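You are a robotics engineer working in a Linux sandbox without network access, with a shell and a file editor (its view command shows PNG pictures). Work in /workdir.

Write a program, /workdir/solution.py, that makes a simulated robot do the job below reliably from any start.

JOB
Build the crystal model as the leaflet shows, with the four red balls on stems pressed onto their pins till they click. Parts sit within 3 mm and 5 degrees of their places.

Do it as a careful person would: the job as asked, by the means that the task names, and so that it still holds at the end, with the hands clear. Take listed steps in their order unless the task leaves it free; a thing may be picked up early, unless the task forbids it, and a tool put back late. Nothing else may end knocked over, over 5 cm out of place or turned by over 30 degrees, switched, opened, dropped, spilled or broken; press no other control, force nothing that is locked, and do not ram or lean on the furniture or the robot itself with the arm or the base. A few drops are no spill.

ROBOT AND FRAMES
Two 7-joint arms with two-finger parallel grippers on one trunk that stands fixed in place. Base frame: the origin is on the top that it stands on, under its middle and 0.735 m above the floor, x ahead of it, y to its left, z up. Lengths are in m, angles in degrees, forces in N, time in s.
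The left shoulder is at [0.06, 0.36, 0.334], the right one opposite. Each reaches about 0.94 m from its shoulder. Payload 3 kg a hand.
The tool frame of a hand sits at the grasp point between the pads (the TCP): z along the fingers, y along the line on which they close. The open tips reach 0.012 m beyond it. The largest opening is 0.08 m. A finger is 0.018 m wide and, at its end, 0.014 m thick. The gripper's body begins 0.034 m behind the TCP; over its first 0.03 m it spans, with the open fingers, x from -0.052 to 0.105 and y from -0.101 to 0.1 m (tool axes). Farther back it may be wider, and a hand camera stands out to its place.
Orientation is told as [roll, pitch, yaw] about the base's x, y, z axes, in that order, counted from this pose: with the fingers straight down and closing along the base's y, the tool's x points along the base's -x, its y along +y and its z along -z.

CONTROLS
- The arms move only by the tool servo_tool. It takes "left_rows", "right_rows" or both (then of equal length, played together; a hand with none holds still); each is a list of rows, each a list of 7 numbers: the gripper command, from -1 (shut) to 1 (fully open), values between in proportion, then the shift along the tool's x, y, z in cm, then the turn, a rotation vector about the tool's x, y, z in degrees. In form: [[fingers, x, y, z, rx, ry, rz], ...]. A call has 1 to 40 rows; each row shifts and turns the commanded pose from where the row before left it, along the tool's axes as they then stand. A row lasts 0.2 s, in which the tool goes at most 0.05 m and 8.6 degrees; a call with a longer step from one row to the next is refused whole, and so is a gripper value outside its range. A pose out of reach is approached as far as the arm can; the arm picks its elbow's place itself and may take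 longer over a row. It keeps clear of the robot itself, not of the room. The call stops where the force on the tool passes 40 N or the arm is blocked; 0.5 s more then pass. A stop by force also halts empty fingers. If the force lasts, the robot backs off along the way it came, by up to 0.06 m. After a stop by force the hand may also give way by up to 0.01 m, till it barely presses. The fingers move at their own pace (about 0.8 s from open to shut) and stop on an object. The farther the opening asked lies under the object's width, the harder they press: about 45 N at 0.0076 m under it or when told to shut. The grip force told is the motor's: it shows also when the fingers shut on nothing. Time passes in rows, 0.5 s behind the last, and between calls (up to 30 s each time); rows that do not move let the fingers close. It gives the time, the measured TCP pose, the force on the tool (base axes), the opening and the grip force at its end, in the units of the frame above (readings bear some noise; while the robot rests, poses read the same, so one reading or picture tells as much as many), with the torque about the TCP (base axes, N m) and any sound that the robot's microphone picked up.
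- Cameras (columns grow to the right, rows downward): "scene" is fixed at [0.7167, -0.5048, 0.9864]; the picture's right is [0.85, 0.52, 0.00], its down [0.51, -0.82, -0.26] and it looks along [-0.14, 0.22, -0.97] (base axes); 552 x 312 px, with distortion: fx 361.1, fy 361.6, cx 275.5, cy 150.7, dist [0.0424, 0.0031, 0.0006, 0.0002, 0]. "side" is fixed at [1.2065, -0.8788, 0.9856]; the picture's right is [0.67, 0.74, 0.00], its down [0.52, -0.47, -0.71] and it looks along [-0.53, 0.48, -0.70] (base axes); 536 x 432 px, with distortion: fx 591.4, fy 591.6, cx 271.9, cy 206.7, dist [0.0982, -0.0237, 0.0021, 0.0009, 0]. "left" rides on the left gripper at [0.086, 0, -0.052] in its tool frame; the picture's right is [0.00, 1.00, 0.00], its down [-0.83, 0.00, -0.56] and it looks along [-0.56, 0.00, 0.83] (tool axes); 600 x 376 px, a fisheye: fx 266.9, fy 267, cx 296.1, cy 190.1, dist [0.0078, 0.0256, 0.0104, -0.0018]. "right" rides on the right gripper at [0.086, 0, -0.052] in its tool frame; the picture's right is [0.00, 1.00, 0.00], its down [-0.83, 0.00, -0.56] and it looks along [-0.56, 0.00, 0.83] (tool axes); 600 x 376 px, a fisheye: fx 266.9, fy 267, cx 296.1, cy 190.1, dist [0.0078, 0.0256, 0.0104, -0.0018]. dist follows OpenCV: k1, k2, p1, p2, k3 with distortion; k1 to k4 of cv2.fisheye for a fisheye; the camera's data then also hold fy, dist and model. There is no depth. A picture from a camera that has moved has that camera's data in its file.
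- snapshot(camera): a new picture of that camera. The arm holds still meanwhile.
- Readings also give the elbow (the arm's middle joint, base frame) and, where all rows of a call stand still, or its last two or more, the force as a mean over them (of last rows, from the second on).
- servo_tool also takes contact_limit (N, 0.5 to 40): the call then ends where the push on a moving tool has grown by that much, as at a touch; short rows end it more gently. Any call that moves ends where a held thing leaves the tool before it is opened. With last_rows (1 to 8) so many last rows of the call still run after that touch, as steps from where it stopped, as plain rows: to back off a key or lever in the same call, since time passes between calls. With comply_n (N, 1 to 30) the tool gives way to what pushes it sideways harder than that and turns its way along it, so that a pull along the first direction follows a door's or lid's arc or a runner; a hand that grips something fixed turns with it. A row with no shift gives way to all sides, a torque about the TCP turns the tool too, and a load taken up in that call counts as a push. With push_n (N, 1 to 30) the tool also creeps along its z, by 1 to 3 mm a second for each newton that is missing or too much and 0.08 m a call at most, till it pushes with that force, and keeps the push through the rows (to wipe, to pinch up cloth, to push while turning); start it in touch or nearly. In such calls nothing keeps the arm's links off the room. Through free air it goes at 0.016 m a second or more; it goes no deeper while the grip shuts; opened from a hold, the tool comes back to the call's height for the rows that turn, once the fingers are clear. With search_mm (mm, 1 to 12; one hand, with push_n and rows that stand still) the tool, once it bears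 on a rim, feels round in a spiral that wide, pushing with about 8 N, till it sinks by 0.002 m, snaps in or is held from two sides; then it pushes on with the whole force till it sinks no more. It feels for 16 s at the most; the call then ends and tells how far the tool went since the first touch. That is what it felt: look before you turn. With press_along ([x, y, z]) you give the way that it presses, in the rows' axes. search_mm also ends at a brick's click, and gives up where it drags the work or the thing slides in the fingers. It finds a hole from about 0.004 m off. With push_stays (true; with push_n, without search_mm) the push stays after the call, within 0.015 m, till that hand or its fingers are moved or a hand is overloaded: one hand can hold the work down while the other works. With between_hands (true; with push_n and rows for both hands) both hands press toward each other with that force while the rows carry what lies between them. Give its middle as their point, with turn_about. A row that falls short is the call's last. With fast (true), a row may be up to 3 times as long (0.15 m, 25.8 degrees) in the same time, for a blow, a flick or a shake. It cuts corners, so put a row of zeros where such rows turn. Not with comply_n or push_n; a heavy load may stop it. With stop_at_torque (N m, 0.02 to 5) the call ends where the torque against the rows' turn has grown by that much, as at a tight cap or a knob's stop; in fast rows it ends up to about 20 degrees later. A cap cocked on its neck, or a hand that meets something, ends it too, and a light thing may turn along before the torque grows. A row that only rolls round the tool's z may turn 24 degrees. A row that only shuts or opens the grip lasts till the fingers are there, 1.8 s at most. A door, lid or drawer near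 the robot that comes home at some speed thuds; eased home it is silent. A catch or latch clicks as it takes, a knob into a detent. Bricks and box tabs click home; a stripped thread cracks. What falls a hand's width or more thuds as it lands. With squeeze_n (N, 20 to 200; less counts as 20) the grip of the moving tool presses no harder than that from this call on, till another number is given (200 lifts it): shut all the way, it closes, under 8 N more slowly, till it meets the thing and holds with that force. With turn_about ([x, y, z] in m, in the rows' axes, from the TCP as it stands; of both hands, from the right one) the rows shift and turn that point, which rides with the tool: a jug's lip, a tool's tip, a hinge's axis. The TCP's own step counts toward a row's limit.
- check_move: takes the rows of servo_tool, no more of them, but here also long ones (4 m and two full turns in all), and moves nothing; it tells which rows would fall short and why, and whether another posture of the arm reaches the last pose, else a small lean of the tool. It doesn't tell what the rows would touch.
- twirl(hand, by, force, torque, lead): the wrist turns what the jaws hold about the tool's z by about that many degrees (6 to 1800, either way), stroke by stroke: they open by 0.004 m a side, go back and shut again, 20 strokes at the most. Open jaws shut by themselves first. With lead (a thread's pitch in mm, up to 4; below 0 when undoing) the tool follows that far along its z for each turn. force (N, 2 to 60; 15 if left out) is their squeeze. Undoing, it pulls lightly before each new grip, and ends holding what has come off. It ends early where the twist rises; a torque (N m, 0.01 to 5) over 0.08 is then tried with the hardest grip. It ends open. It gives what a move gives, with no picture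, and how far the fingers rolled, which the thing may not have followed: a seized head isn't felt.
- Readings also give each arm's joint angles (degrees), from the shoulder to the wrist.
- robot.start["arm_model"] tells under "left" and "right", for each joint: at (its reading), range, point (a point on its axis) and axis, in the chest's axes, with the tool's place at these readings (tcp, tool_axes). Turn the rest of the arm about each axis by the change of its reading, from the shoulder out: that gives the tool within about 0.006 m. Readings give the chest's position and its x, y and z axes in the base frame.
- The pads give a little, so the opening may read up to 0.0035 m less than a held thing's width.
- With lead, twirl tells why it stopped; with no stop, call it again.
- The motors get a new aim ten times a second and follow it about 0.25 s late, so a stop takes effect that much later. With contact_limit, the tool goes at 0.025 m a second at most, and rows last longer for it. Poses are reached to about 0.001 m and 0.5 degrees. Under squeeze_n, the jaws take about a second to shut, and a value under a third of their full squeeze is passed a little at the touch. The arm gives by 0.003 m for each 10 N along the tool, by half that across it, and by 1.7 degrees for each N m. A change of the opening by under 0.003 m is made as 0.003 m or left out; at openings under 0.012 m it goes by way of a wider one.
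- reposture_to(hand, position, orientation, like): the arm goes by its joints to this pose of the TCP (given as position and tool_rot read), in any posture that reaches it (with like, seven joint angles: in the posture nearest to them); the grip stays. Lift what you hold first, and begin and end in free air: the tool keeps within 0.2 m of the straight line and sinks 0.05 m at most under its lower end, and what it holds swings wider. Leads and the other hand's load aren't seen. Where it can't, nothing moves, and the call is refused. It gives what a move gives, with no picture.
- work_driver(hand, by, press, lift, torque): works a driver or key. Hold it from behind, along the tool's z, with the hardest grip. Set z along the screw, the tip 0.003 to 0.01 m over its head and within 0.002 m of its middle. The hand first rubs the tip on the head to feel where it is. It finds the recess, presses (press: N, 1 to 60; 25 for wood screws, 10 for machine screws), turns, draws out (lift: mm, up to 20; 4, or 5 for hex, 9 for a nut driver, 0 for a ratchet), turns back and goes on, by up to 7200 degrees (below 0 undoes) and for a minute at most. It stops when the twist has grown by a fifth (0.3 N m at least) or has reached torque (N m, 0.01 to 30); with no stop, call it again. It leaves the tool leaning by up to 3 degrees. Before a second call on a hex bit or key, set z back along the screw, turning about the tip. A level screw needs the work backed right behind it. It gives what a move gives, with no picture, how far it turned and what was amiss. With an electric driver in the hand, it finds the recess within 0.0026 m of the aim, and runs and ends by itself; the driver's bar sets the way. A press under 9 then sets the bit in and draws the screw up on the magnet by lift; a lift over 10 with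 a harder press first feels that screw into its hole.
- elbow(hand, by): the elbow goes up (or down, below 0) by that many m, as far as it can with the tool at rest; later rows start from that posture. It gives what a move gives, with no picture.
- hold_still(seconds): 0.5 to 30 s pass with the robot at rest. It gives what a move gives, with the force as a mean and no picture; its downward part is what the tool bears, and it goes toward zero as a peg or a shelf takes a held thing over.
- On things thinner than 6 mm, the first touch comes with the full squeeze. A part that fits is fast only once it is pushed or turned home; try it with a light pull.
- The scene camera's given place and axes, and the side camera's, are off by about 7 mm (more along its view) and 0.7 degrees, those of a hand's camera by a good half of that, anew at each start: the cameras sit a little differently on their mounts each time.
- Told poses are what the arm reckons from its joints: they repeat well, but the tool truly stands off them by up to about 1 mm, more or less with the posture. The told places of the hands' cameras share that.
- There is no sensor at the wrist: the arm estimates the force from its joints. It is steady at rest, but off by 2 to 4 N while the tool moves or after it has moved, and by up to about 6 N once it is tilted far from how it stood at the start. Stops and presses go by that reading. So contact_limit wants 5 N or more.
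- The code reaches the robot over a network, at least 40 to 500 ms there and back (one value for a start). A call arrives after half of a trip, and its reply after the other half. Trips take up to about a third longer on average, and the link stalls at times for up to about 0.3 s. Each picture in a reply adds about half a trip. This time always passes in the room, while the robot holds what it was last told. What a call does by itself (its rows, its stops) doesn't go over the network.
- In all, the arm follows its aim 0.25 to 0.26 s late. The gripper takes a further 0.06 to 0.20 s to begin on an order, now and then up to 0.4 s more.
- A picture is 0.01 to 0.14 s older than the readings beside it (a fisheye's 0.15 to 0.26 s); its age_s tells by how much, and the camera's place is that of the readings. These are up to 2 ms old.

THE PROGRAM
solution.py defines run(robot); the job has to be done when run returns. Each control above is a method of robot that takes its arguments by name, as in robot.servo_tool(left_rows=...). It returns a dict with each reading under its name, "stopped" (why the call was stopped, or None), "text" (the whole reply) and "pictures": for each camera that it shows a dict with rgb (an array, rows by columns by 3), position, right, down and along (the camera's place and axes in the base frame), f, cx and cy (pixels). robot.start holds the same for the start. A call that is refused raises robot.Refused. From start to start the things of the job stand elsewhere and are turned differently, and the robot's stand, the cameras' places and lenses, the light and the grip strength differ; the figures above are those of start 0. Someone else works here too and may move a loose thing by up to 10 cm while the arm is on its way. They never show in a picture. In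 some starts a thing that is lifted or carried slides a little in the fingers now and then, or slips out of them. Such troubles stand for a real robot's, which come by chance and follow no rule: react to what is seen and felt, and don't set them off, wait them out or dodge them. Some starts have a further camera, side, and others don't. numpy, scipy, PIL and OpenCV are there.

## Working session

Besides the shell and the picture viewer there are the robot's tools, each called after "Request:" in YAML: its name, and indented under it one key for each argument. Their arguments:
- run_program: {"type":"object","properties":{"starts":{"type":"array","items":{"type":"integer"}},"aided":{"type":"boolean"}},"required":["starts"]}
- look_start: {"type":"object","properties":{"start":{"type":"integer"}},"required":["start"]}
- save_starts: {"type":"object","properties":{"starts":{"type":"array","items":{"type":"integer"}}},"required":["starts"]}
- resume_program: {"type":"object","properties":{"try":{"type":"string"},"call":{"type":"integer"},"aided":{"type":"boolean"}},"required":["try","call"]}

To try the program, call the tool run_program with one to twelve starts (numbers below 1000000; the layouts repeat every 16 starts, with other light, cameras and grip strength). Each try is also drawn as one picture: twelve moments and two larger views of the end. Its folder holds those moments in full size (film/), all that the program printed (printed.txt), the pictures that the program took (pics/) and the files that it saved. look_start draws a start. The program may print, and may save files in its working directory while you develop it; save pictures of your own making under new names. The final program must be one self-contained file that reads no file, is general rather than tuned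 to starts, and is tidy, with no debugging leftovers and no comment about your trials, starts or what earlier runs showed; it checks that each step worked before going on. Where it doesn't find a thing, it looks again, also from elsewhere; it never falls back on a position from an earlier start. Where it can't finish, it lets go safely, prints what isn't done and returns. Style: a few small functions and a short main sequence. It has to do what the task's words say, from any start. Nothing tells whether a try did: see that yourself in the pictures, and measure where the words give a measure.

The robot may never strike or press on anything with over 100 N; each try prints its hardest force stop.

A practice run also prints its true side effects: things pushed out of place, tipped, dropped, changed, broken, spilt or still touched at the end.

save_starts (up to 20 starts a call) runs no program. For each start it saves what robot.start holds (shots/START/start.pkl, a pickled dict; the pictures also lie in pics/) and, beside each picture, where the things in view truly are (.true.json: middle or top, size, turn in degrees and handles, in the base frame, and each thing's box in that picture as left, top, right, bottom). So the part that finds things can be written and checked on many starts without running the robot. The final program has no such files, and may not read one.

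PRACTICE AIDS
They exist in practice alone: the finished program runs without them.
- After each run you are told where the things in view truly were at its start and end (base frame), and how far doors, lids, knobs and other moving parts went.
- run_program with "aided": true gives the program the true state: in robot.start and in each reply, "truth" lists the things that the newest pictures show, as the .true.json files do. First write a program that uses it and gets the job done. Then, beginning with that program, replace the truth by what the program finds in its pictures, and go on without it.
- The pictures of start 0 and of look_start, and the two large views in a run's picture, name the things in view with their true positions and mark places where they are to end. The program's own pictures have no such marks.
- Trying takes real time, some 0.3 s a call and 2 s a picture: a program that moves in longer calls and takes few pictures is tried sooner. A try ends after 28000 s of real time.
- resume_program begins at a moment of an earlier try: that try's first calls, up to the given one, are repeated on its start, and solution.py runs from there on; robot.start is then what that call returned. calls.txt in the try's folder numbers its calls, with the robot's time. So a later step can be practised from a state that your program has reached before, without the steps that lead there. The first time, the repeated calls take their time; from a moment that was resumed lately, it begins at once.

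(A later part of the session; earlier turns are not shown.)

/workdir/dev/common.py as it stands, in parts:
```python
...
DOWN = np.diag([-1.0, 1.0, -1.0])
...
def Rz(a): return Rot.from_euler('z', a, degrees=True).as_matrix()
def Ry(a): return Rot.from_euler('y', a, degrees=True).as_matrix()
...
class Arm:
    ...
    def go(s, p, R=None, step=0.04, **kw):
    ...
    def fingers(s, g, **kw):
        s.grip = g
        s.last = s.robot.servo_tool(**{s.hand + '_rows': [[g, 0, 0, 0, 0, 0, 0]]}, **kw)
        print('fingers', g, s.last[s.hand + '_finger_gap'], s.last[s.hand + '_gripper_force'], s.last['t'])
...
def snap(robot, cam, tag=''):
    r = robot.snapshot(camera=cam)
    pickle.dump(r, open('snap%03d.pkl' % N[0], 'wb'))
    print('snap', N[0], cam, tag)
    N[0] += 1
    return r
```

View /workdir/runs/002_start0/film.png

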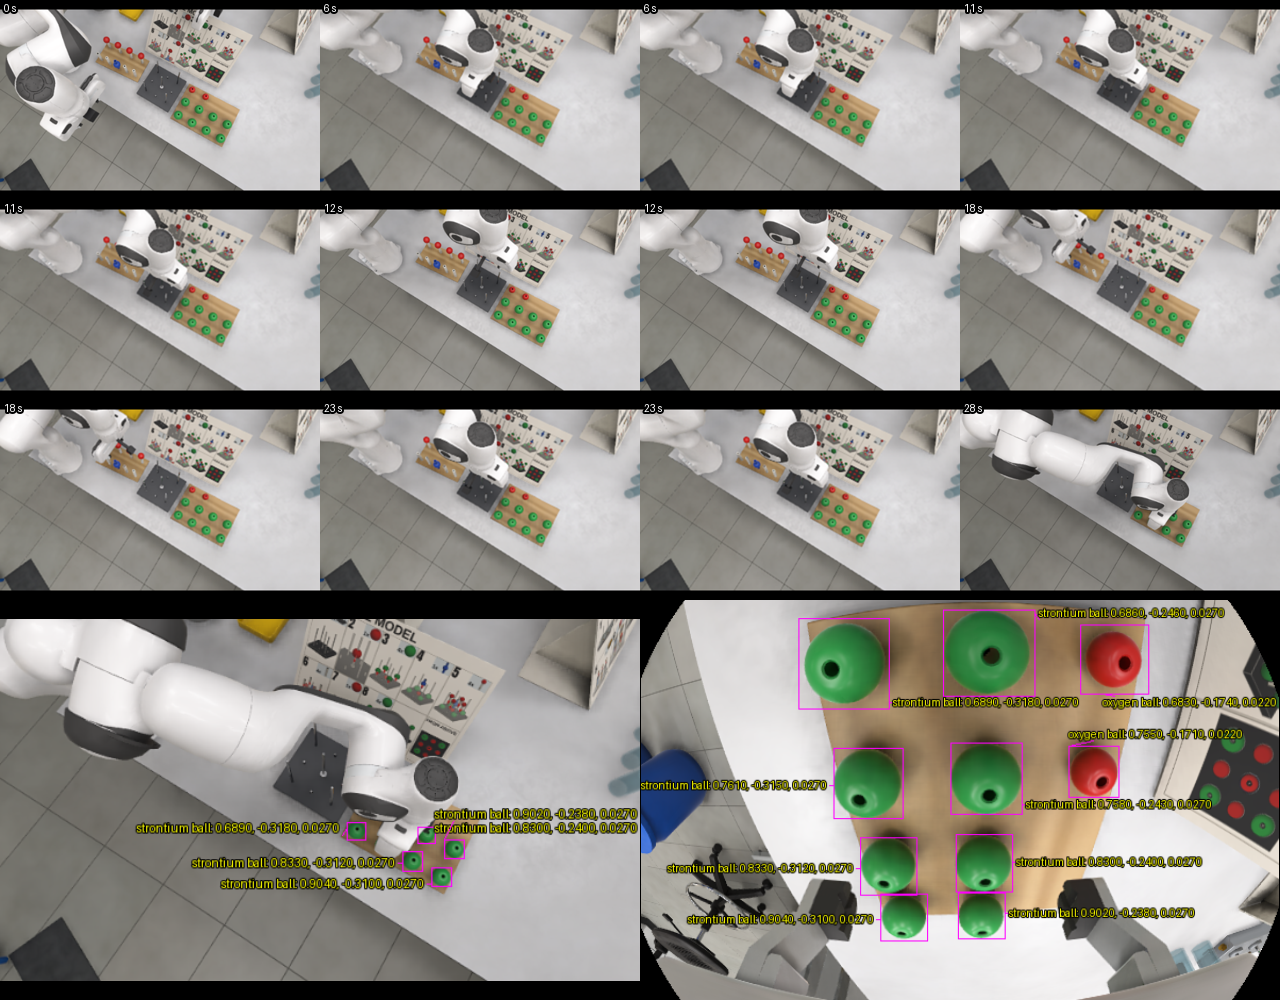

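```bash
cd /workdir; cat > dev/mont.py <<'E'
import sys, cv2, numpy as np
def montage(files, out, cols=2, scale=1.0, crop=None):
    ims=[]
    for f in files:
        im=cv2.imread(f) if isinstance(f,str) else f
        if crop: im=im[crop[1]:crop[3],crop[0]:crop[2]]
        im=cv2.resize(im,None,fx=scale,fy=scale,interpolation=cv2.INTER_CUBIC if scale>1 else cv2.INTER_AREA)
        if isinstance(f,str): cv2.putText(im,f.split('/')[-1][:-4],(4,14),0,0.5,(0,255,255),1)
        ims.append(im)
    H=max(i.shape[0] for i in ims); W=max(i.shape[1] for i in ims)
    ims=[cv2.copyMakeBorder(i,0,H-i.shape[0],0,W-i.shape[1],0) for i in ims]
    while len(ims)%cols: ims.append(np.zeros((H,W,3),np.uint8))
    cv2.imwrite(out,np.vstack([np.hstack(ims[r:r+cols]) for r in range(0,len(ims),cols)]))
if __name__=='__main__':
    montage(sys.argv[4:],sys.argv[1],int(sys.argv[2]),float(sys.argv[3]))
E
P=runs/002_start0/pics; python3 dev/mont.py tmp/a.png 2 1.5 $P/006_right.png $P/008_right.png $P/011_right.png $P/013_right.png $P/021_right.png $P/023_right.png; python3 dev/mont.py tmp/b.png 2 1.7 $P/014_side.png $P/018_side.png
```

```text
(no output)
```

View /workdir/tmp/a.png

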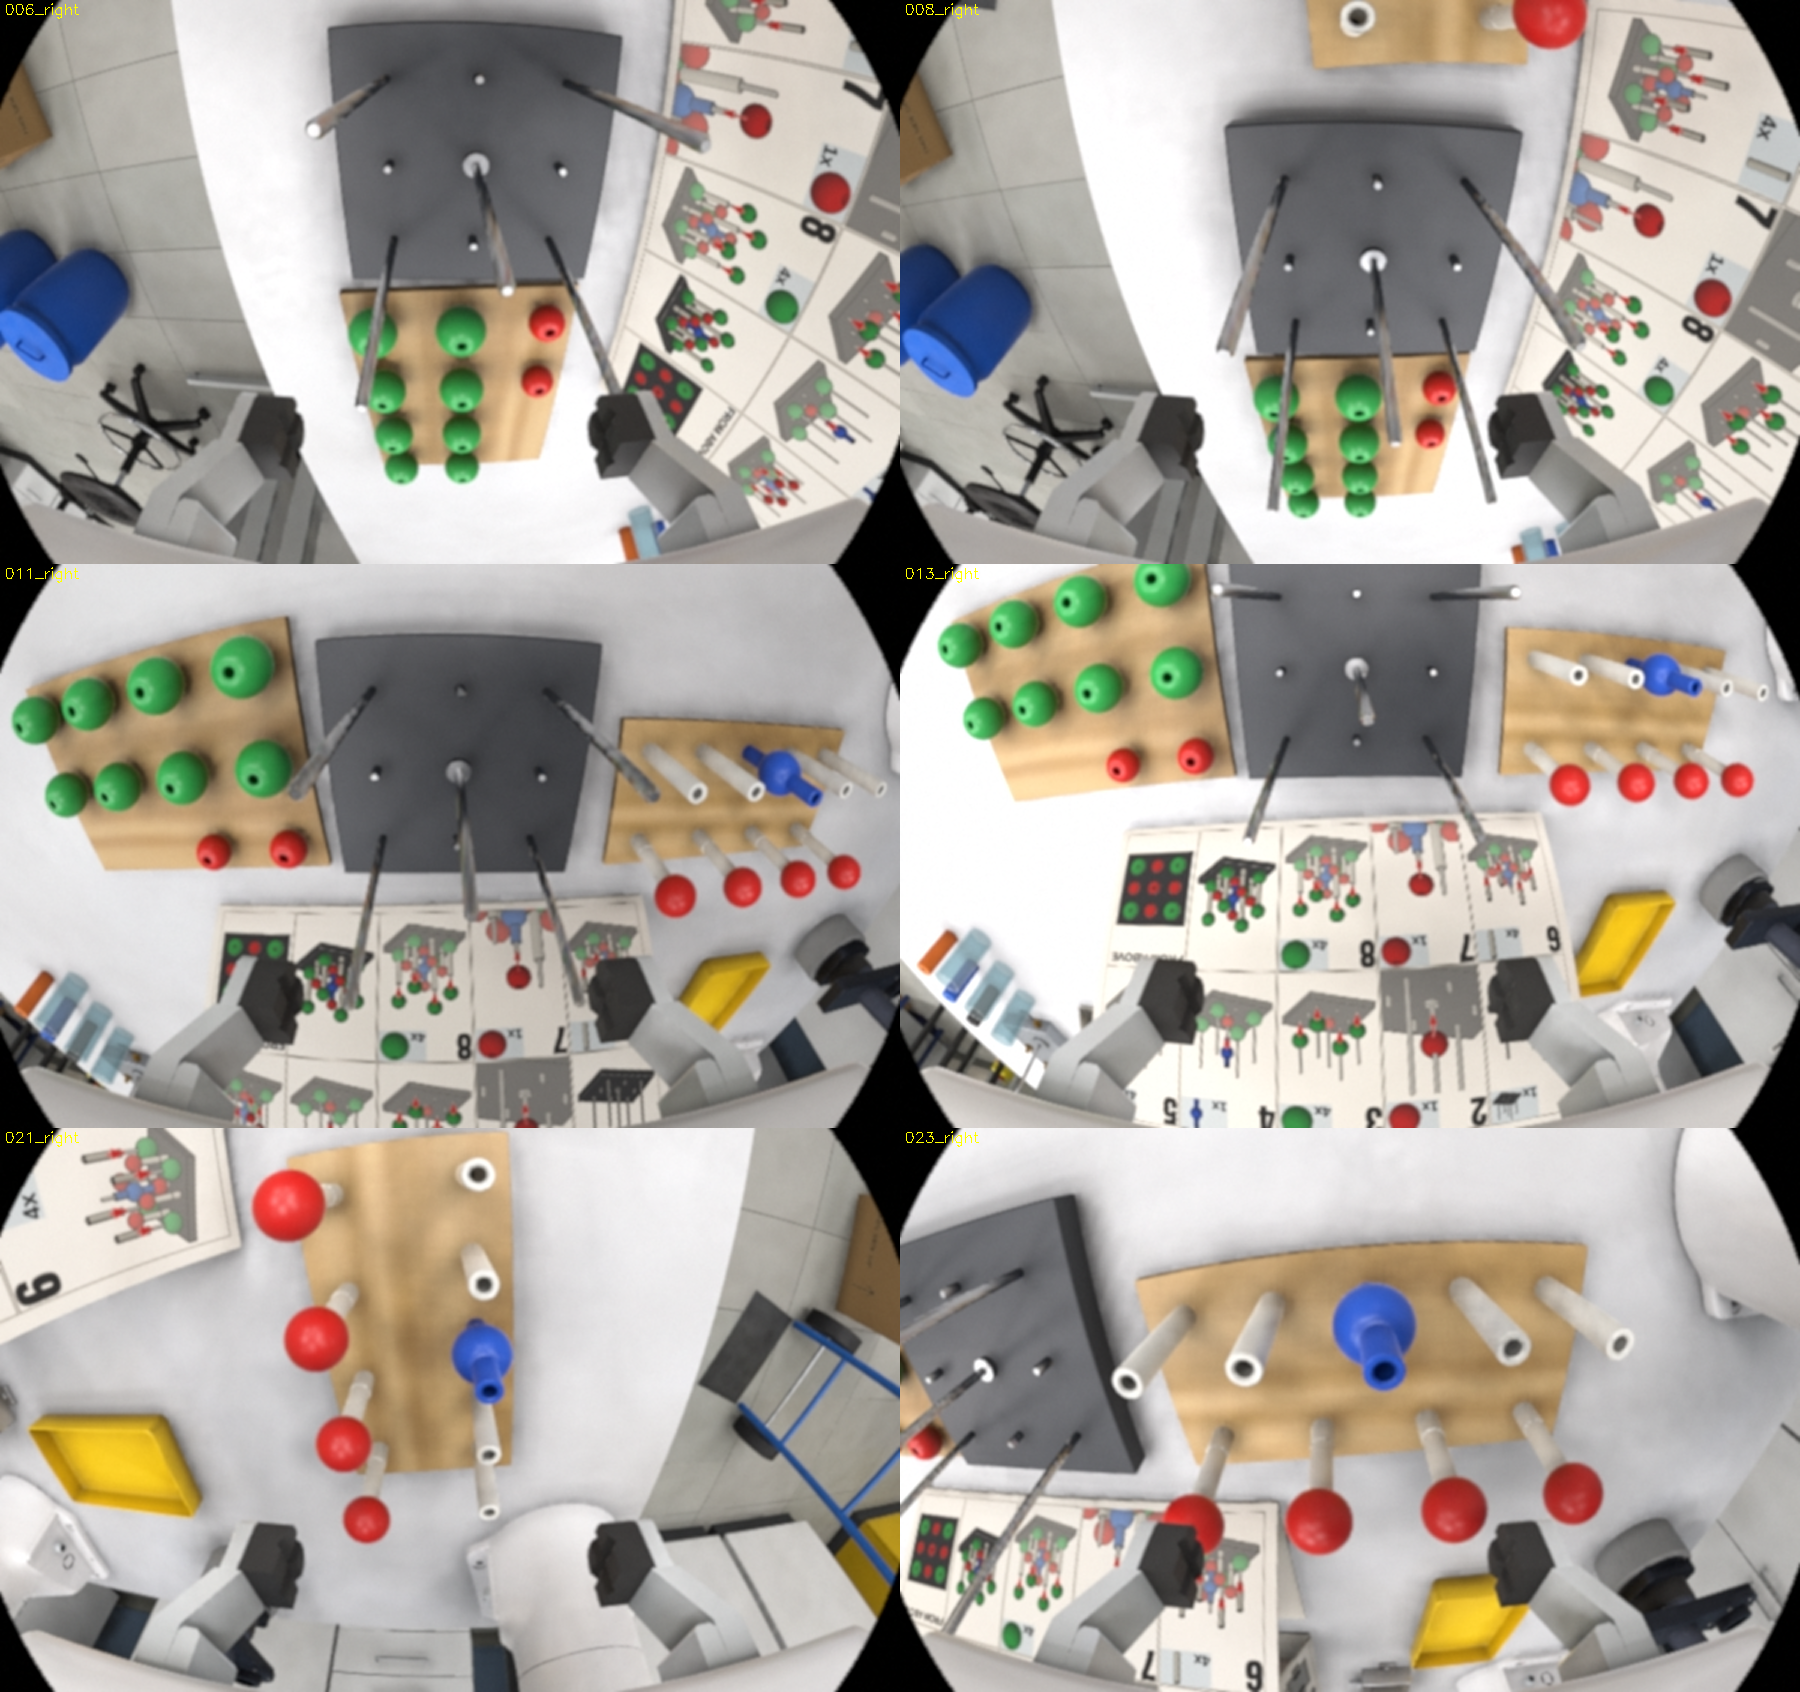

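View /workdir/tmp/b.png

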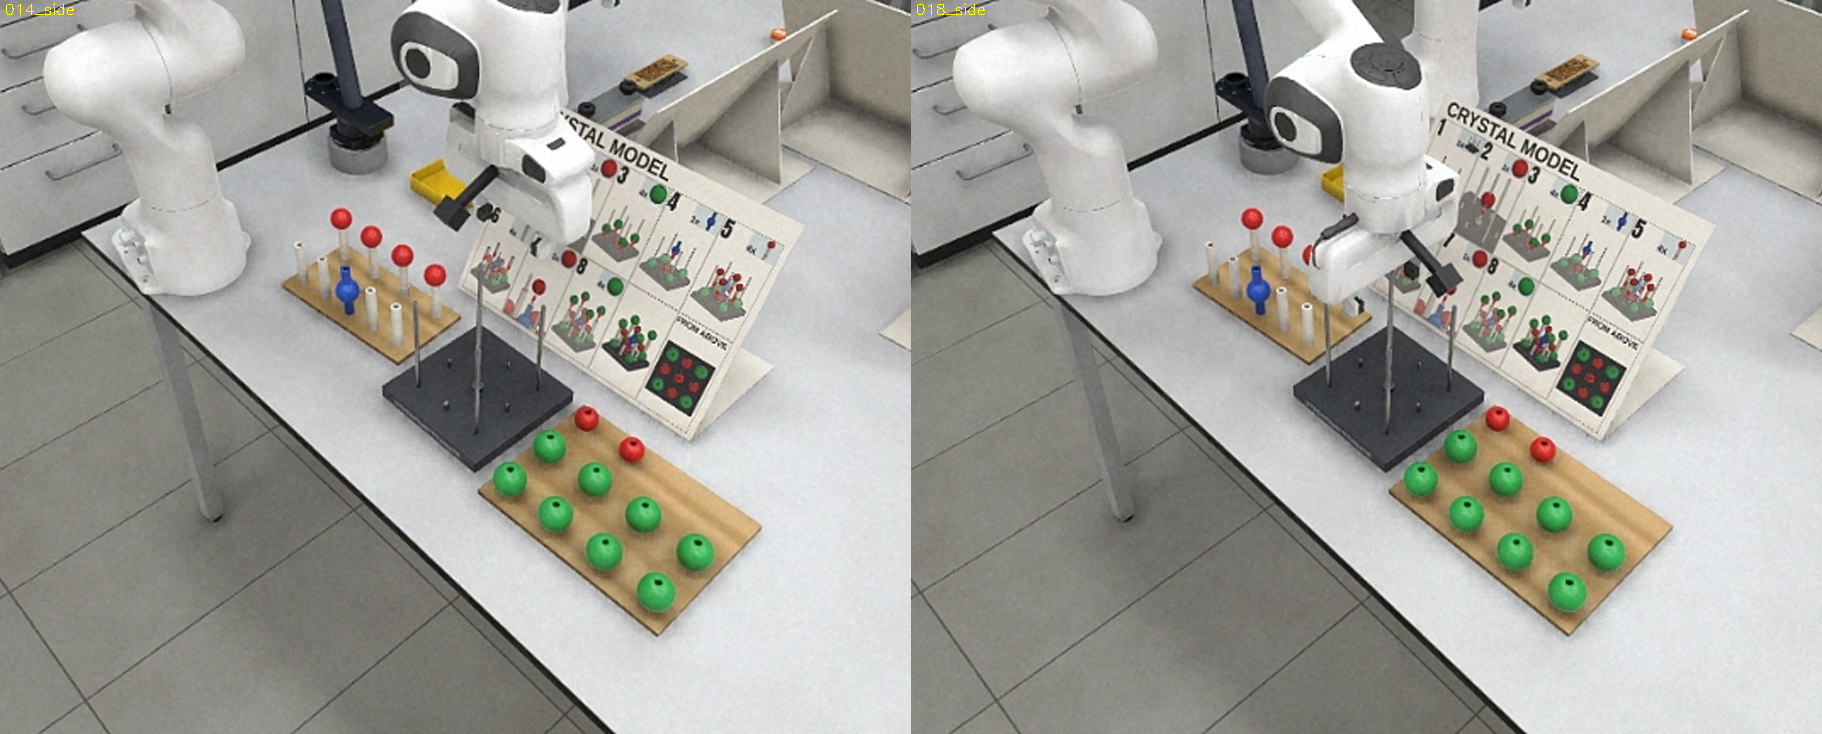

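```bash
cd /workdir; cat > dev/cam0.py <<'E'
import pickle, numpy as np, cv2
from scipy.spatial.transform import Rotation as Rot
from scipy.optimize import least_squares
from scipy.ndimage import map_coordinates
class View:
    def __init__(s, pic, fix=np.zeros(6)):
        s.pic=pic; s.rgb=pic['rgb']; s.set(fix)
    def set(s,fix):
        pic=s.pic
        R=np.array([pic['right'],pic['down'],pic['along']]).T
        R=Rot.from_matrix(R).as_matrix()
        s.p=np.array(pic['position'])+R@fix[:3]; s.R=R@Rot.from_rotvec(fix[3:6]).as_matrix()
        return s
    def px(s,P):
        c=(np.asarray(P)-s.p)@s.R; pic=s.pic; d=pic['dist']
        if pic['model']=='fisheye':
            r=np.hypot(c[...,0],c[...,1])+1e-12; t=np.arctan2(r,c[...,2])
            k=t*(1+d[0]*t**2+d[1]*t**4+d[2]*t**6+d[3]*t**8)/r
            x,y=c[...,0]*k,c[...,1]*k
        else:
            x,y=c[...,0]/c[...,2],c[...,1]/c[...,2]; r2=x*x+y*y; k=1+d[0]*r2+d[1]*r2**2+d[4]*r2**3
            x,y=x*k+2*d[2]*x*y+d[3]*(r2+2*x*x),y*k+d[2]*(r2+2*y*y)+2*d[3]*x*y
        return np.stack([pic['f']*x+pic['cx'],pic['fy']*y+pic['cy']],-1)
    def ray(s,uv):
        uv=np.asarray(uv,float); pic=s.pic; d=pic['dist']
        x=(uv[...,0]-pic['cx'])/pic['f']; y=(uv[...,1]-pic['cy'])/pic['fy']; r=np.hypot(x,y)+1e-12; t=r.copy()
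        if pic['model']=='fisheye':
            for _ in range(12): t=r/(1+d[0]*t**2+d[1]*t**4+d[2]*t**6+d[3]*t**8)
            c=np.stack([x/r*np.sin(t),y/r*np.sin(t),np.cos(t)],-1)
        else:
            for _ in range(12): t=r/(1+d[0]*t**2+d[1]*t**4)
            c=np.stack([x/r*t,y/r*t,np.ones_like(t)],-1); c/=np.linalg.norm(c,axis=-1,keepdims=True)
        return c@s.R.T
    def at_z(s,uv,z):
        d=s.ray(uv); return s.p+d*((z-s.p[2])/d[...,2])[...,None]
def load(run,i):
    r=pickle.load(open(f'{run}/snap{i:03d}.pkl','rb')); return list(r['pictures'].values())[0]
def tri(views,uvs):
    A=np.zeros((3,3)); b=np.zeros(3)
    for v,uv in zip(views,uvs):
        d=v.ray(uv); M=np.eye(3)-np.outer(d,d); A+=M; b+=M@v.p
    P=np.linalg.solve(A,b)
    return P,[np.linalg.norm(v.px(P)-uv).round(1) for v,uv in zip(views,uvs)]
def sphere_edges(v,c,r,chan,n=48,w=5):
    d=c-v.p; D=np.linalg.norm(d); d/=D
    a=np.cross(d,[0.3,0.5,0.8]); a/=np.linalg.norm(a); b=np.cross(d,a)
    t=np.linspace(0,2*np.pi,n,endpoint=False); N=np.cos(t)[:,None]*a+np.sin(t)[:,None]*b
    P=c-d*r*r/D+N*r*np.sqrt(1-(r/D)**2)
    uv=v.px(P); nn=v.px(P+N*1e-4)-uv; nn/=np.linalg.norm(nn,axis=1,keepdims=True)
    s=np.arange(-w,w+.01,.25); pts=uv[:,None]+nn[:,None]*s[None,:,None]
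    prof=map_coordinates(chan,[pts[...,1],pts[...,0]],order=1,cval=np.nan)
    hi=prof[:,:4].mean(1); lo=prof[:,-4:].mean(1)
    frac=(prof-lo[:,None])/(hi-lo+1e-9)[:,None]
    off=frac.mean(1)*(2*w+.25)-w-.125
    ok=(hi-lo>25)&(lo<15)
    return (uv+nn*off[:,None])[ok]
E
cat > dev/m1.py <<'E'
import sys; sys.path.insert(0,'dev')
from cam0 import *
run='runs/002_start0'
V=[View(load(run,i)) for i in (0,1,2,3,4,7,11)]
tr=pickle.load(open(run+'/snap000.pkl','rb'))['truth']
B=np.array([t['centre'] for t in tr if t['name']=='strontium ball'])
fix=np.zeros(6); r=0.0205
for it in range(5):
    obs=[]
    for k,v in enumerate(V):
        v.set(fix); f=v.rgb.astype(float); ch=f[...,1]-np.maximum(f[...,0],f[...,2])
        for j,b in enumerate(B):
            if (b-v.p)@v.R[:,2]<0.05: continue
            e=sphere_edges(v,b,r,ch,w=8 if it<2 else 4)
            if len(e)>25: obs.append((k,j,e))
    def res(x):
        out=[]
        for v in V: v.set(x[:6])
        for k,j,e in obs:
            v=V[k]; d=x[8+3*j:11+3*j]-v.p; D=np.linalg.norm(d)
            out.append((np.arccos(v.ray(e)@d/D)-np.arcsin(x[6]/D))*267-x[7])
        return np.concatenate(out)
    s=least_squares(res,np.r_[fix,r,0,B.ravel()],loss='soft_l1',f_scale=0.3,x_scale='jac')
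    fix=s.x[:6]; r=s.x[6]; B=s.x[8:].reshape(-1,3)
    print(len(obs),(fix[:3]*1000).round(2),np.degrees(fix[3:]).round(2),r,s.x[7],np.median(abs(s.fun)))
print(B.round(4)); np.save('tmp/fix0.npy',fix)
V=[View(load(run,i),fix) for i in (1,2,3,4)]
def p(k,x,y): return [(x-900*(k%2))/1.5-.17,(y-564*(k//2))/1.5-.17]
for n,o in dict(tipA={0:(315,129),1:(1226,350),2:(654,796),3:(1515,592)},tipC={0:(507,290),1:(1394,441),3:(1367,720)},tipB={0:(361,406),2:(296,794),3:(1218,589)},
  footA={0:(387,78),1:(1285,179),2:(547,691),3:(1434,596)},pinN={0:(480,79),1:(1378,185),2:(542,777),3:(1433,672)},pinS={0:(388,169),1:(1288,267),2:(461,691),3:(1356,594)},
  collar={0:(476,165),1:(1373,261),2:(458,771),3:(1356,668)},c1={0:(329,30),1:(1226,128),2:(601,645)},c2={0:(621,38),1:(1521,132),2:(565,870),3:(1462,777)}).items():
    print(n,tri([V[k] for k in o],[p(k,*xy) for k,xy in o.items()]))
E
python3 dev/m1.py
```

```text
47 [  -0.73 -162.24  241.74] [-0.06  0.22  0.06] 0.02058311701424063 -0.44512054734432926 0.3194677739727445
47 [  -0.72 -120.15  180.1 ] [-0.05  0.25  0.08] 0.020674362923003068 -0.5585982315771303 0.28026739017286617
48 [  -0.73 -138.23  205.94] [-0.15  0.25  0.07] 0.020944774339761395 -0.5800679553161668 0.17486693818145987
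48 [  -0.71 -135.38  201.64] [-0.16  0.25  0.06] 0.02102344365086442 -0.535546972068405 0.17058487176410453
48 [  -0.71 -134.17  199.86] [-0.16  0.25  0.06] 0.021049030692811926 -0.5207301008566154 0.1732676617391043
[[ 0.689  -0.3181 -0.2147]
 [ 0.6863 -0.246  -0.2146]
 [ 0.7619 -0.3156 -0.215 ]
 [ 0.7592 -0.2432 -0.2148]
 [ 0.834  -0.3127 -0.2145]
 [ 0.831  -0.2405 -0.2141]
 [ 0.9067 -0.3103 -0.2153]
 [ 0.9054 -0.2375 -0.2162]]
tipA (array([ 0.49479935, -0.29447571, -0.07282627]), [np.float64(0.7), np.float64(1.6), np.float64(1.4), np.float64(0.8)])
tipC (array([ 0.55028411, -0.23905647, -0.07826596]), [np.float64(0.9), np.float64(0.7), np.float64(0.2)])
tipB (array([ 0.60490247, -0.2945557 , -0.07243536]), [np.float64(0.9), np.float64(1.2), np.float64(0.4)])
footA (array([ 0.49462678, -0.29484301, -0.22100795]), [np.float64(1.0), np.float64(0.8), np.float64(0.8), np.float64(0.6)])
pinN (array([ 0.49478849, -0.23931944, -0.2096132 ]), [np.float64(0.8), np.float64(0.6), np.float64(0.5), np.float64(0.5)])
pinS (array([ 0.55033475, -0.29483133, -0.20924011]), [np.float64(0.6), np.float64(0.6), np.float64(1.3), np.float64(0.5)])
collar (array([ 0.55043785, -0.23964506, -0.21666815]), [np.float64(0.8), np.float64(0.5), np.float64(0.3), np.float64(0.6)])
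c1 (array([ 0.46169438, -0.32827879, -0.22119119]), [np.float64(0.4), np.float64(0.3), np.float64(0.6)])
c2 (array([ 0.46058667, -0.15071538, -0.22234092]), [np.float64(1.2), np.float64(0.3), np.float64(1.2), np.float64(0.4)])
```

```bash
cd /workdir; sed -i 's|        return np.concatenate(out)|        out.append((x[10::3]-0.027)*3000); return np.concatenate(out)|' dev/m1.py; python3 dev/m1.py | cut -c1-80 | tail -19
cat > dev/e2.py <<'E'
def run(robot):
    r = Arm(robot, 'right'); l = Arm(robot, 'left')
    # look at the right hand with the left camera
    r.go([0.45, -0.16, 0.40], DOWN)
    l.go([0.45, 0.10, 0.40], DOWN)
    l.go([0.45, 0.06, 0.40], Rz(-90) @ Ry(-25) @ DOWN); snap(robot, 'left')
    for yaw in (45, 90, 135, 180, -90):
        if yaw == -90: r.go([0.45, -0.16, 0.40], Rz(45) @ DOWN)
        r.go([0.45, -0.16, 0.40], Rz(yaw) @ DOWN); snap(robot, 'left')
    r.go([0.45, -0.16, 0.40], DOWN)
    l.go([0.45, 0.15, 0.40], Rz(-90) @ DOWN)
    r.go([0.55, -0.24, 0.25], DOWN)
    r.go([0.57, -0.295, 0.19], DOWN); snap(robot, 'right')
    r.go([0.50, -0.295, 0.19], DOWN); snap(robot, 'right')
    r.go([0.46, -0.28, 0.14], DOWN); snap(robot, 'right')
    r.go([0.46, -0.28, 0.25], DOWN)
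    r.go([0.55, -0.36, 0.25], Rz(90) @ DOWN)
    r.go([0.55, -0.37, 0.13], Rz(90) @ Ry(-30) @ DOWN); snap(robot, 'right')
    r.go([0.55, -0.36, 0.07], Rz(90) @ Ry(-30) @ DOWN); snap(robot, 'right')
    r.go([0.55, -0.37, 0.25], Rz(90) @ DOWN)
    r.go([0.55, -0.14, 0.25], Rz(90) @ Ry(-20) @ DOWN); snap(robot, 'right')
    r.go([0.55, -0.24, 0.25], DOWN)
    r.go([0.761, -0.315, 0.22], DOWN)
    r.fingers(0.5)
    r.go([0.761, -0.315, 0.09], DOWN); snap(robot, 'right')
    r.go([0.761, -0.315, 0.029], DOWN, contact_limit=10); snap(robot, 'right')
    r.fingers(-1); snap(robot, 'right')
    r.go([0.761, -0.315, 0.22], DOWN); snap(robot, 'right')
    r.go([0.605, -0.2945, 0.22], DOWN)
    r.go([0.605, -0.2945, 0.195], DOWN); snap(robot, 'right')
    r.go([0.605, -0.2945, 0.195], DOWN); snap(robot, 'side')
    print(r.go([0.605, -0.2945, 0.14], DOWN, contact_limit=8, step=0.005)['text']); snap(robot, 'right')
    if not r.last['stopped']:
        r.fingers(0.4); print(r.last['text']); snap(robot, 'right')
    r.go([0.605, -0.2945, 0.22], DOWN); snap(robot, 'right')
E
cat dev/common.py dev/e2.py > solution.py
```

```text
48 [-0.57  1.68  0.21] [-0.11  0.29  0.06] 0.020998359525337445 -0.5388592166280
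48 [-0.57  1.73  0.14] [-0.11  0.29  0.06] 0.021024492036346806 -0.5247178176457
[[ 0.6886 -0.3178  0.0271]
 [ 0.6859 -0.2457  0.0271]
 [ 0.7612 -0.3152  0.0269]
 [ 0.7586 -0.2429  0.027 ]
 [ 0.8335 -0.3123  0.027 ]
 [ 0.8308 -0.2402  0.0272]
 [ 0.9054 -0.3098  0.0268]
 [ 0.9037 -0.2373  0.0261]]
tipA (array([ 0.49474205, -0.29412604,  0.16905967]), [np.float64(1.0), np.float
tipC (array([ 0.54985075, -0.23891396,  0.16380436]), [np.float64(1.2), np.float
tipB (array([ 0.60451606, -0.29415658,  0.16944832]), [np.float64(1.0), np.float
footA (array([ 0.49449209, -0.29454555,  0.0211486 ]), [np.float64(1.1), np.floa
pinN (array([ 0.49464517, -0.23915843,  0.03253242]), [np.float64(0.8), np.float
pinS (array([ 0.55007457, -0.29450854,  0.03283749]), [np.float64(0.7), np.float
collar (array([ 0.55015193, -0.23945989,  0.02544333]), [np.float64(0.9), np.flo
c1 (array([ 0.46174433, -0.32797303,  0.02060963]), [np.float64(0.6), np.float64
c2 (array([ 0.46048987, -0.15077549,  0.01981094]), [np.float64(1.4), np.float64
```

```bash
cd /workdir; sed -i 's|l.go(\[0.45, 0.06, 0.40\], Rz(-90) @ Ry(-25) @ DOWN)|l.go([0.45, 0.10, 0.48], Rz(-90) @ DOWN); l.go([0.45, -0.01, 0.48], Rz(-90) @ Ry(-56) @ DOWN)|; s|l.go(\[0.45, 0.15, 0.40\], Rz(-90) @ DOWN)|l.go([0.45, 0.15, 0.45], Rz(-90) @ DOWN)|; s|0.605, -0.2945|0.6047, -0.2942|g' dev/e2.py; cat dev/common.py dev/e2.py > solution.py
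```

```text
(no output)
```

Request:
run_program:
  starts: [0]

```text
start 0: the program ran to its end; ended at 72 s after 56 calls; force stops 0; side effects: none; picture: runs/003_start0/film.png
truly, at the start (base frame, m): strontium ball middle [0.689, -0.318, 0.027], turned 2.0 degrees; spacer tube middle [0.209, -0.271, 0.044], turned 5.0 degrees; strontium ball middle [0.686, -0.246, 0.027], turned 2.0 degrees; strontium ball middle [0.761, -0.315, 0.027], turned 2.0 degrees; spacer tube middle [0.258, -0.267, 0.044], turned 5.0 degrees; strontium ball middle [0.758, -0.243, 0.027], turned 2.0 degrees; strontium ball middle [0.833, -0.312, 0.027], turned 2.0 degrees; spacer tube middle [0.356, -0.258, 0.044], turned 5.0 degrees; strontium ball middle [0.83, -0.24, 0.027], turned 2.0 degrees; strontium ball middle [0.904, -0.31, 0.027], turned 2.0 degrees; spacer tube middle [0.404, -0.254, 0.044], turned 5.0 degrees; strontium ball middle [0.902, -0.238, 0.027], turned 2.0 degrees; oxygen ball middle [0.683, -0.174, 0.022], turned 2.0 degrees; oxygen ball middle [0.755, -0.171, 0.022], turned 2.0 degrees; titanium ball middle [0.307, -0.262, 0.049], turned 5.0 degrees; oxygen stem middle [0.205, -0.191, 0.053], turned 95.0 degrees
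truly, at the end (base frame, m): strontium ball middle [0.688, -0.318, 0.027], turned 2.0 degrees; spacer tube middle [0.209, -0.271, 0.044], turned 5.0 degrees; strontium ball middle [0.686, -0.246, 0.027], turned 2.0 degrees; strontium ball middle [0.606, -0.295, 0.041], turned 3.0 degrees; spacer tube middle [0.258, -0.267, 0.044], turned 5.0 degrees; strontium ball middle [0.758, -0.243, 0.027], turned 2.0 degrees; strontium ball middle [0.832, -0.312, 0.027], turned 2.0 degrees; spacer tube middle [0.356, -0.258, 0.044], turned 5.0 degrees; strontium ball middle [0.829, -0.24, 0.027], turned 2.0 degrees; strontium ball middle [0.904, -0.31, 0.027], turned 2.0 degrees; spacer tube middle [0.404, -0.254, 0.044], turned 5.0 degrees; strontium ball middle [0.901, -0.238, 0.027], turned 2.0 degrees; oxygen ball middle [0.683, -0.174, 0.022], turned 2.0 degrees; oxygen ball middle [0.755, -0.171, 0.022], turned 2.0 degrees; titanium ball middle [0.307, -0.262, 0.049], turned 5.0 degrees; oxygen stem middle [0.205, -0.191, 0.053], turned 95.0 degrees
 t 63.3 []
snap 15 right 
go right [ 0.6047 -0.2942  0.22  ] err [-0.1 -0.5  0.2] [ 0.1  0.2 -0.2] None F [-1.0, 1.4, 0.2] q [-3.0, 8.5, 10.0, 125.6, -2.2, 46.2, 8.2] t 64.8 []
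go right [ 0.6047 -0.2942  0.195 ] err [0.7 0.  0.8] [-0.2 -0.2 -0.2] None F [-0.1, -0.3, 0.2] q [-2.9, 10.9, 9.8, 126.7, -2.5, 42.5, 8.4] t 65.6 []
snap 16 right 
go right [ 0.6047 -0.2942  0.195 ] err [ 0.   0.5 -1. ] [-0.1 -0.1  0.3] None F [-0.5, -0.2, -0.2] q [-2.8, 11.0, 9.8, 126.8, -2.6, 42.3, 9.1] t 66.6 []
snap 17 side 
go right [ 0.6047 -0.2942  0.14  ] err [ 0.1 -0.3  0.7] [0.1 0.2 0.3] None F [-1.3, 0.1, 0.5] q [-2.2, 17.1, 8.9, 127.5, -4.6, 35.9, 10.4] t 69.5 []
t: 69.5
left_position: [0.4495, 0.1498, 0.4509]
left_tool_rot: [0.3, 0.1, -89.7]
left_ft_force: [-1.0, -1.5, 0.6]
left_ft_torque: [0.28, -0.1, -0.05]
left_finger_gap: 0.0799
left_gripper_force: 0.1
left_joint angles: [34.3, -21.6, -5.0, 123.7, -2.1, 77.6, -59.6]
left_elbow: [0.031, 0.3881, 0.6579]
right_position: [0.6048, -0.2945, 0.1407]
right_tool_rot: [-0.1, 0.2, -0.3]
right_ft_force: [-1.3, 0.1, 0.5]
right_ft_torque: [-0.02, -0.11, 0.15]
right_finger_gap: 0.0399
right_gripper_force: 45.4
right_joint angles: [-2.2, 17.1, 8.9, 127.5, -4.6, 35.9, 10.4]
right_elbow: [0.2309, -0.3541, 0.612]
right joints allow a turn about the tool's z of: [150.0, -250.0]
chest position: [-0.0, -0.0001, 0.3339]
chest axes: [[1.0, 0.0, 0.0], [0.0, 1.0, 0.0], [0.0, 0.0, 1.0]]
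snap 18 right 
fingers 0.4 0.0559 0.0 70.7
t: 70.7
left_position: [0.4495, 0.1498, 0.4509]
left_tool_rot: [0.3, 0.1, -89.7]
left_ft_force: [-0.9, -1.6, 0.4]
left_mean force: [-0.88, -1.51, 0.54]
left_ft_torque: [0.29, -0.09, -0.05]
left_finger_gap: 0.0799
left_gripper_force: 0.0
left_joint angles: [34.3, -21.6, -5.0, 123.7, -2.1, 77.6, -59.6]
left_elbow: [0.031, 0.3881, 0.6579]
right_position: [0.6047, -0.2946, 0.1407]
right_tool_rot: [-0.1, 0.2, 0.2]
right_ft_force: [-1.2, -0.3, 0.5]
right_mean force: [-1.14, -0.13, 0.49]
right_ft_torque: [0.0, -0.18, 0.17]
right_finger_gap: 0.0559
right_gripper_force: 0.0
right_joint angles: [-2.2, 17.1, 9.0, 127.5, -4.6, 35.9, 9.9]
right_elbow: [0.2309, -0.3541, 0.612]
right joints allow a turn about the tool's z of: [150.0, -250.0]
chest position: [-0.0, -0.0001, 0.3339]
chest axes: [[1.0, 0.0, 0.0], [0.0, 1.0, 0.0], [0.0, 0.0, 1.0]]
heard: thud
snap 19 right 
go right [ 0.6047 -0.2942  0.22  ] err [-0.8 -0.2  0.4] [ 0.1 -0.1  0.3] None F [0.5, 0.2, -0.1] q [-2.7, 8.3, 9.7, 125.9, -2.1, 45.9, 8.7] t 71.8 []
snap 20 right
```

```bash
cd /workdir; R=runs/003_start0; grep -E "^go|^fing" $R/printed.txt | cut -c1-170; ls $R/pics/*_left.png $R/pics/*_right.png | tr '\n' ' '; python3 dev/mont.py tmp/a.png 3 1.0 $(ls $R/pics/*_left.png | tail -6);  python3 dev/mont.py tmp/b.png 3 1.0 $(ls $R/pics/*_right.png | tail -14)
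```

```text
go right [ 0.45 -0.16  0.4 ] err [-0.1  0.1 -0.2] [0.2 0.  0. ] None F [-0.3, 1.3, 0.1] q [-7.1, -25.1, 29.8, 130.8, 12.6, 71.9, 16.3] t 2.6 []
go left [0.45 0.1  0.4 ] err [0.1 0.  0.2] [ 0.2 -0.2 -0.2] None F [-0.6, -0.3, -0.1] q [27.5, -16.3, 5.6, 126.2, 1.7, 69.8, 32.5] t 4.2 []
go left [0.45 0.1  0.48] err [-0.2 -0.1 -0.9] [0.1 0.3 0.4] None F [-0.5, -1.5, -0.2] q [37.0, -16.5, -2.8, 114.8, -1.0, 81.9, -55.9] t 7.2 []
go left [ 0.45 -0.01  0.48] err [1.  0.3 0. ] [ 0.02 -0.2  -0.06] None F [-1.7, -0.1, -2.1] q [52.3, -20.2, -16.3, 131.1, 57.3, 46.2, -88.2] t 9.5 []
go right [ 0.45 -0.16  0.4 ] err [-0.2 -1.1 -0.5] [-0.1 -0.   0. ] None F [-0.7, -0.7, -0.7] q [1.4, -23.5, 22.4, 131.1, 9.3, 71.2, -25.9] t 11.6 []
go right [ 0.45 -0.16  0.4 ] err [0.7 0.5 0.6] [ 0.   0.1 -0.2] None F [-0.1, -0.9, -1.0] q [9.3, -22.3, 15.7, 130.8, 6.2, 70.9, -68.3] t 13.6 []
go right [ 0.45 -0.16  0.4 ] err [-0.4  0.5  0.3] [ 0.1 -0.2  0.1] None F [-0.2, 0.4, 0.2] q [15.0, -21.9, 10.6, 131.1, 4.4, 70.6, -111.5] t 15.5 []
go right [ 0.45 -0.16  0.4 ] err [ 0.6 -0.9 -0.1] [ 0.1 -0.1  0. ] None F [-0.3, 0.1, 0.9] q [22.3, -21.5, 4.1, 131.1, 1.7, 70.4, -154.4] t 17.5 []
go right [ 0.45 -0.16  0.4 ] err [-0.3  0.6  0. ] [0.4 0.  0.2] None F [-0.8, 2.0, -0.2] q [1.4, -23.6, 22.8, 131.1, 9.0, 71.0, -25.3] t 21.8 []
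go right [ 0.45 -0.16  0.4 ] err [-0.3  0.5  0.2] [-0.1 -0.1  0.2] None F [0.4, -0.2, -1.6] q [-24.4, -31.2, 43.5, 130.3, 21.7, 74.5, 98.9] t 25.8 []
go right [ 0.45 -0.16  0.4 ] err [-0.2  0.7 -0.2] [-0.2  0.1 -0.5] None F [-1.0, 0.2, 0.5] q [-6.6, -25.0, 29.3, 130.8, 12.8, 71.8, 15.8] t 29.0 []
go left [0.45 0.15 0.45] err [-0.5 -0.1  1. ] [-0.4  0.  -0.4] None F [-1.3, -0.5, 0.4] q [34.4, -21.6, -5.0, 123.8, -2.1, 77.5, -59.5] t 31.2 []
go right [ 0.55 -0.24  0.25] err [-0.9 -0.1 -0.1] [-0.1 -0.   0.2] None F [-0.4, 1.1, -0.2] q [-13.4, -1.6, 27.1, 133.3, 1.1, 48.1, 13.2] t 32.8 []
go right [ 0.57  -0.295  0.19 ] err [0.3 0.  0.1] [-0.1  0.2  0.1] None F [-2.1, 0.3, -1.2] q [-16.2, 7.0, 23.3, 133.6, -4.2, 40.2, 10.3] t 34.0 []
go right [ 0.5   -0.295  0.19 ] err [ 0.4 -0.8 -0.4] [-0.   0.1  0.2] None F [0.2, 0.6, 0.1] q [-15.5, -4.2, 24.0, 147.0, 2.8, 36.9, 6.4] t 35.9 []
go right [ 0.46 -0.28  0.14] err [-0.2 -0.3 -0.3] [ 0.4 -0.2 -0.3] None F [-0.4, -0.5, -0.6] q [-14.0, -1.9, 25.6, 155.0, 0.9, 26.6, 10.6] t 37.8 []
go right [ 0.46 -0.28  0.25] err [-0.7 -0.2  0.3] [-0.3 -0.3 -0.3] None F [-0.4, 1.6, -0.4] q [-13.5, -19.5, 25.2, 150.9, 11.5, 47.1, 2.2] t 39.1 []
go right [ 0.55 -0.36  0.25] err [ 0.7 -1.1  0.5] [-0.5  0.1  0.1] None F [0.1, 1.7, 0.4] q [-10.6, -3.3, 10.4, 135.3, 0.7, 48.5, -90.6] t 42.1 []
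go right [ 0.55 -0.37  0.13] err [ 0.   0.  -0.3] [ 0.4  -0.   -0.17] None F [0.4, 0.6, 0.4] q [-17.0, 14.0, 8.9, 134.5, 41.6, 44.2, -131.9] t 43.7 []
go right [ 0.55 -0.36  0.07] err [ 0.2  0.4 -0.4] [-0.1  -0.1   0.17] None F [-0.3, 0.5, -0.7] q [-16.5, 22.8, 10.4, 132.8, 45.1, 37.9, -136.0] t 44.8 []
go right [ 0.55 -0.37  0.25] err [-0.7  0.   0.8] [0. 0. 0.] None F [-0.8, 1.9, 0.1] q [-6.1, -3.7, 4.9, 135.9, 0.5, 47.8, -91.5] t 46.6 []
go right [ 0.55 -0.14  0.25] err [ 0.5  0.9 -0.6] [0.03 0.1  0.09] None F [0.0, 0.8, 0.6] q [5.8, 2.0, 14.7, 131.4, 27.2, 42.7, -89.0] t 48.6 []
go right [ 0.55 -0.24  0.25] err [ 0.  -1.1  0. ] [-0.1 -0.   0.1] None F [-0.3, 0.2, 0.9] q [1.5, -1.3, 12.1, 133.2, 0.6, 48.1, 13.3] t 51.9 []
go right [ 0.761 -0.315  0.22 ] err [ 0.7  1.2 -0.1] [ 0.2  0.1 -0.1] None F [-0.5, 1.8, 1.9] q [-3.4, 33.8, 9.0, 87.2, -6.0, 59.6, 7.0] t 53.9 []
fingers 0.5 0.0601 0.1 55.1
go right [ 0.761 -0.315  0.09 ] err [0.  0.  0.2] [-0.  -0.1 -0.1] None F [-0.9, 0.2, 0.3] q [-2.6, 44.5, 7.5, 89.4, -7.3, 46.4, 7.7] t 56.5 []
go right [ 0.761 -0.315  0.029] err [-0.3  0.3  0.1] [-0.  -0.1 -0.1] None F [1.3, -0.1, 1.8] q [-1.9, 51.3, 6.7, 87.4, -7.8, 41.7, 8.0] t 59.7 []
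fingers -1 0.0399 44.8 61.6
go right [ 0.761 -0.315  0.22 ] err [ 0.5 -0.5 -0.4] [-0.1  0.2  0.2] None F [-0.8, 0.2, -0.7] q [-2.9, 33.8, 8.1, 87.1, -5.1, 59.7, 6.7] t 63.3 []
go right [ 0.6047 -0.2942  0.22  ] err [-0.1 -0.5  0.2] [ 0.1  0.2 -0.2] None F [-1.0, 1.4, 0.2] q [-3.0, 8.5, 10.0, 125.6, -2.2, 46.2, 8.2] t 64.8 []
go right [ 0.6047 -0.2942  0.195 ] err [0.7 0.  0.8] [-0.2 -0.2 -0.2] None F [-0.1, -0.3, 0.2] q [-2.9, 10.9, 9.8, 126.7, -2.5, 42.5, 8.4] t 65.6 []
go right [ 0.6047 -0.2942  0.195 ] err [ 0.   0.5 -1. ] [-0.1 -0.1  0.3] None F [-0.5, -0.2, -0.2] q [-2.8, 11.0, 9.8, 126.8, -2.6, 42.3, 9.1] t 66.6 []
go right [ 0.6047 -0.2942  0.14  ] err [ 0.1 -0.3  0.7] [0.1 0.2 0.3] None F [-1.3, 0.1, 0.5] q [-2.2, 17.1, 8.9, 127.5, -4.6, 35.9, 10.4] t 69.5 []
fingers 0.4 0.0559 0.0 70.7
go right [ 0.6047 -0.2942  0.22  ] err [-0.8 -0.2  0.4] [ 0.1 -0.1  0.3] None F [0.5, 0.2, -0.1] q [-2.7, 8.3, 9.7, 125.9, -2.1, 45.9, 8.7] t 71.8 []
runs/003_start0/pics/000_left.png runs/003_start0/pics/000_right.png runs/003_start0/pics/006_left.png runs/003_start0/pics/008_left.png runs/003_start0/pics/011_left.png runs/003_start0/pics/013_left.png runs/003_start0/pics/015_left.png runs/003_start0/pics/019_left.png runs/003_start0/pics/025_right.png runs/003_start0/pics/028_right.png runs/003_start0/pics/030_right.png runs/003_start0/pics/035_right.png runs/003_start0/pics/038_right.png runs/003_start0/pics/041_right.png runs/003_start0/pics/047_right.png runs/003_start0/pics/050_right.png runs/003_start0/pics/052_right.png runs/003_start0/pics/054_right.png runs/003_start0/pics/058_right.png runs/003_start0/pics/062_right.png runs/003_start0/pics/065_right.png runs/003_start0/pics/067_right.png 
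```

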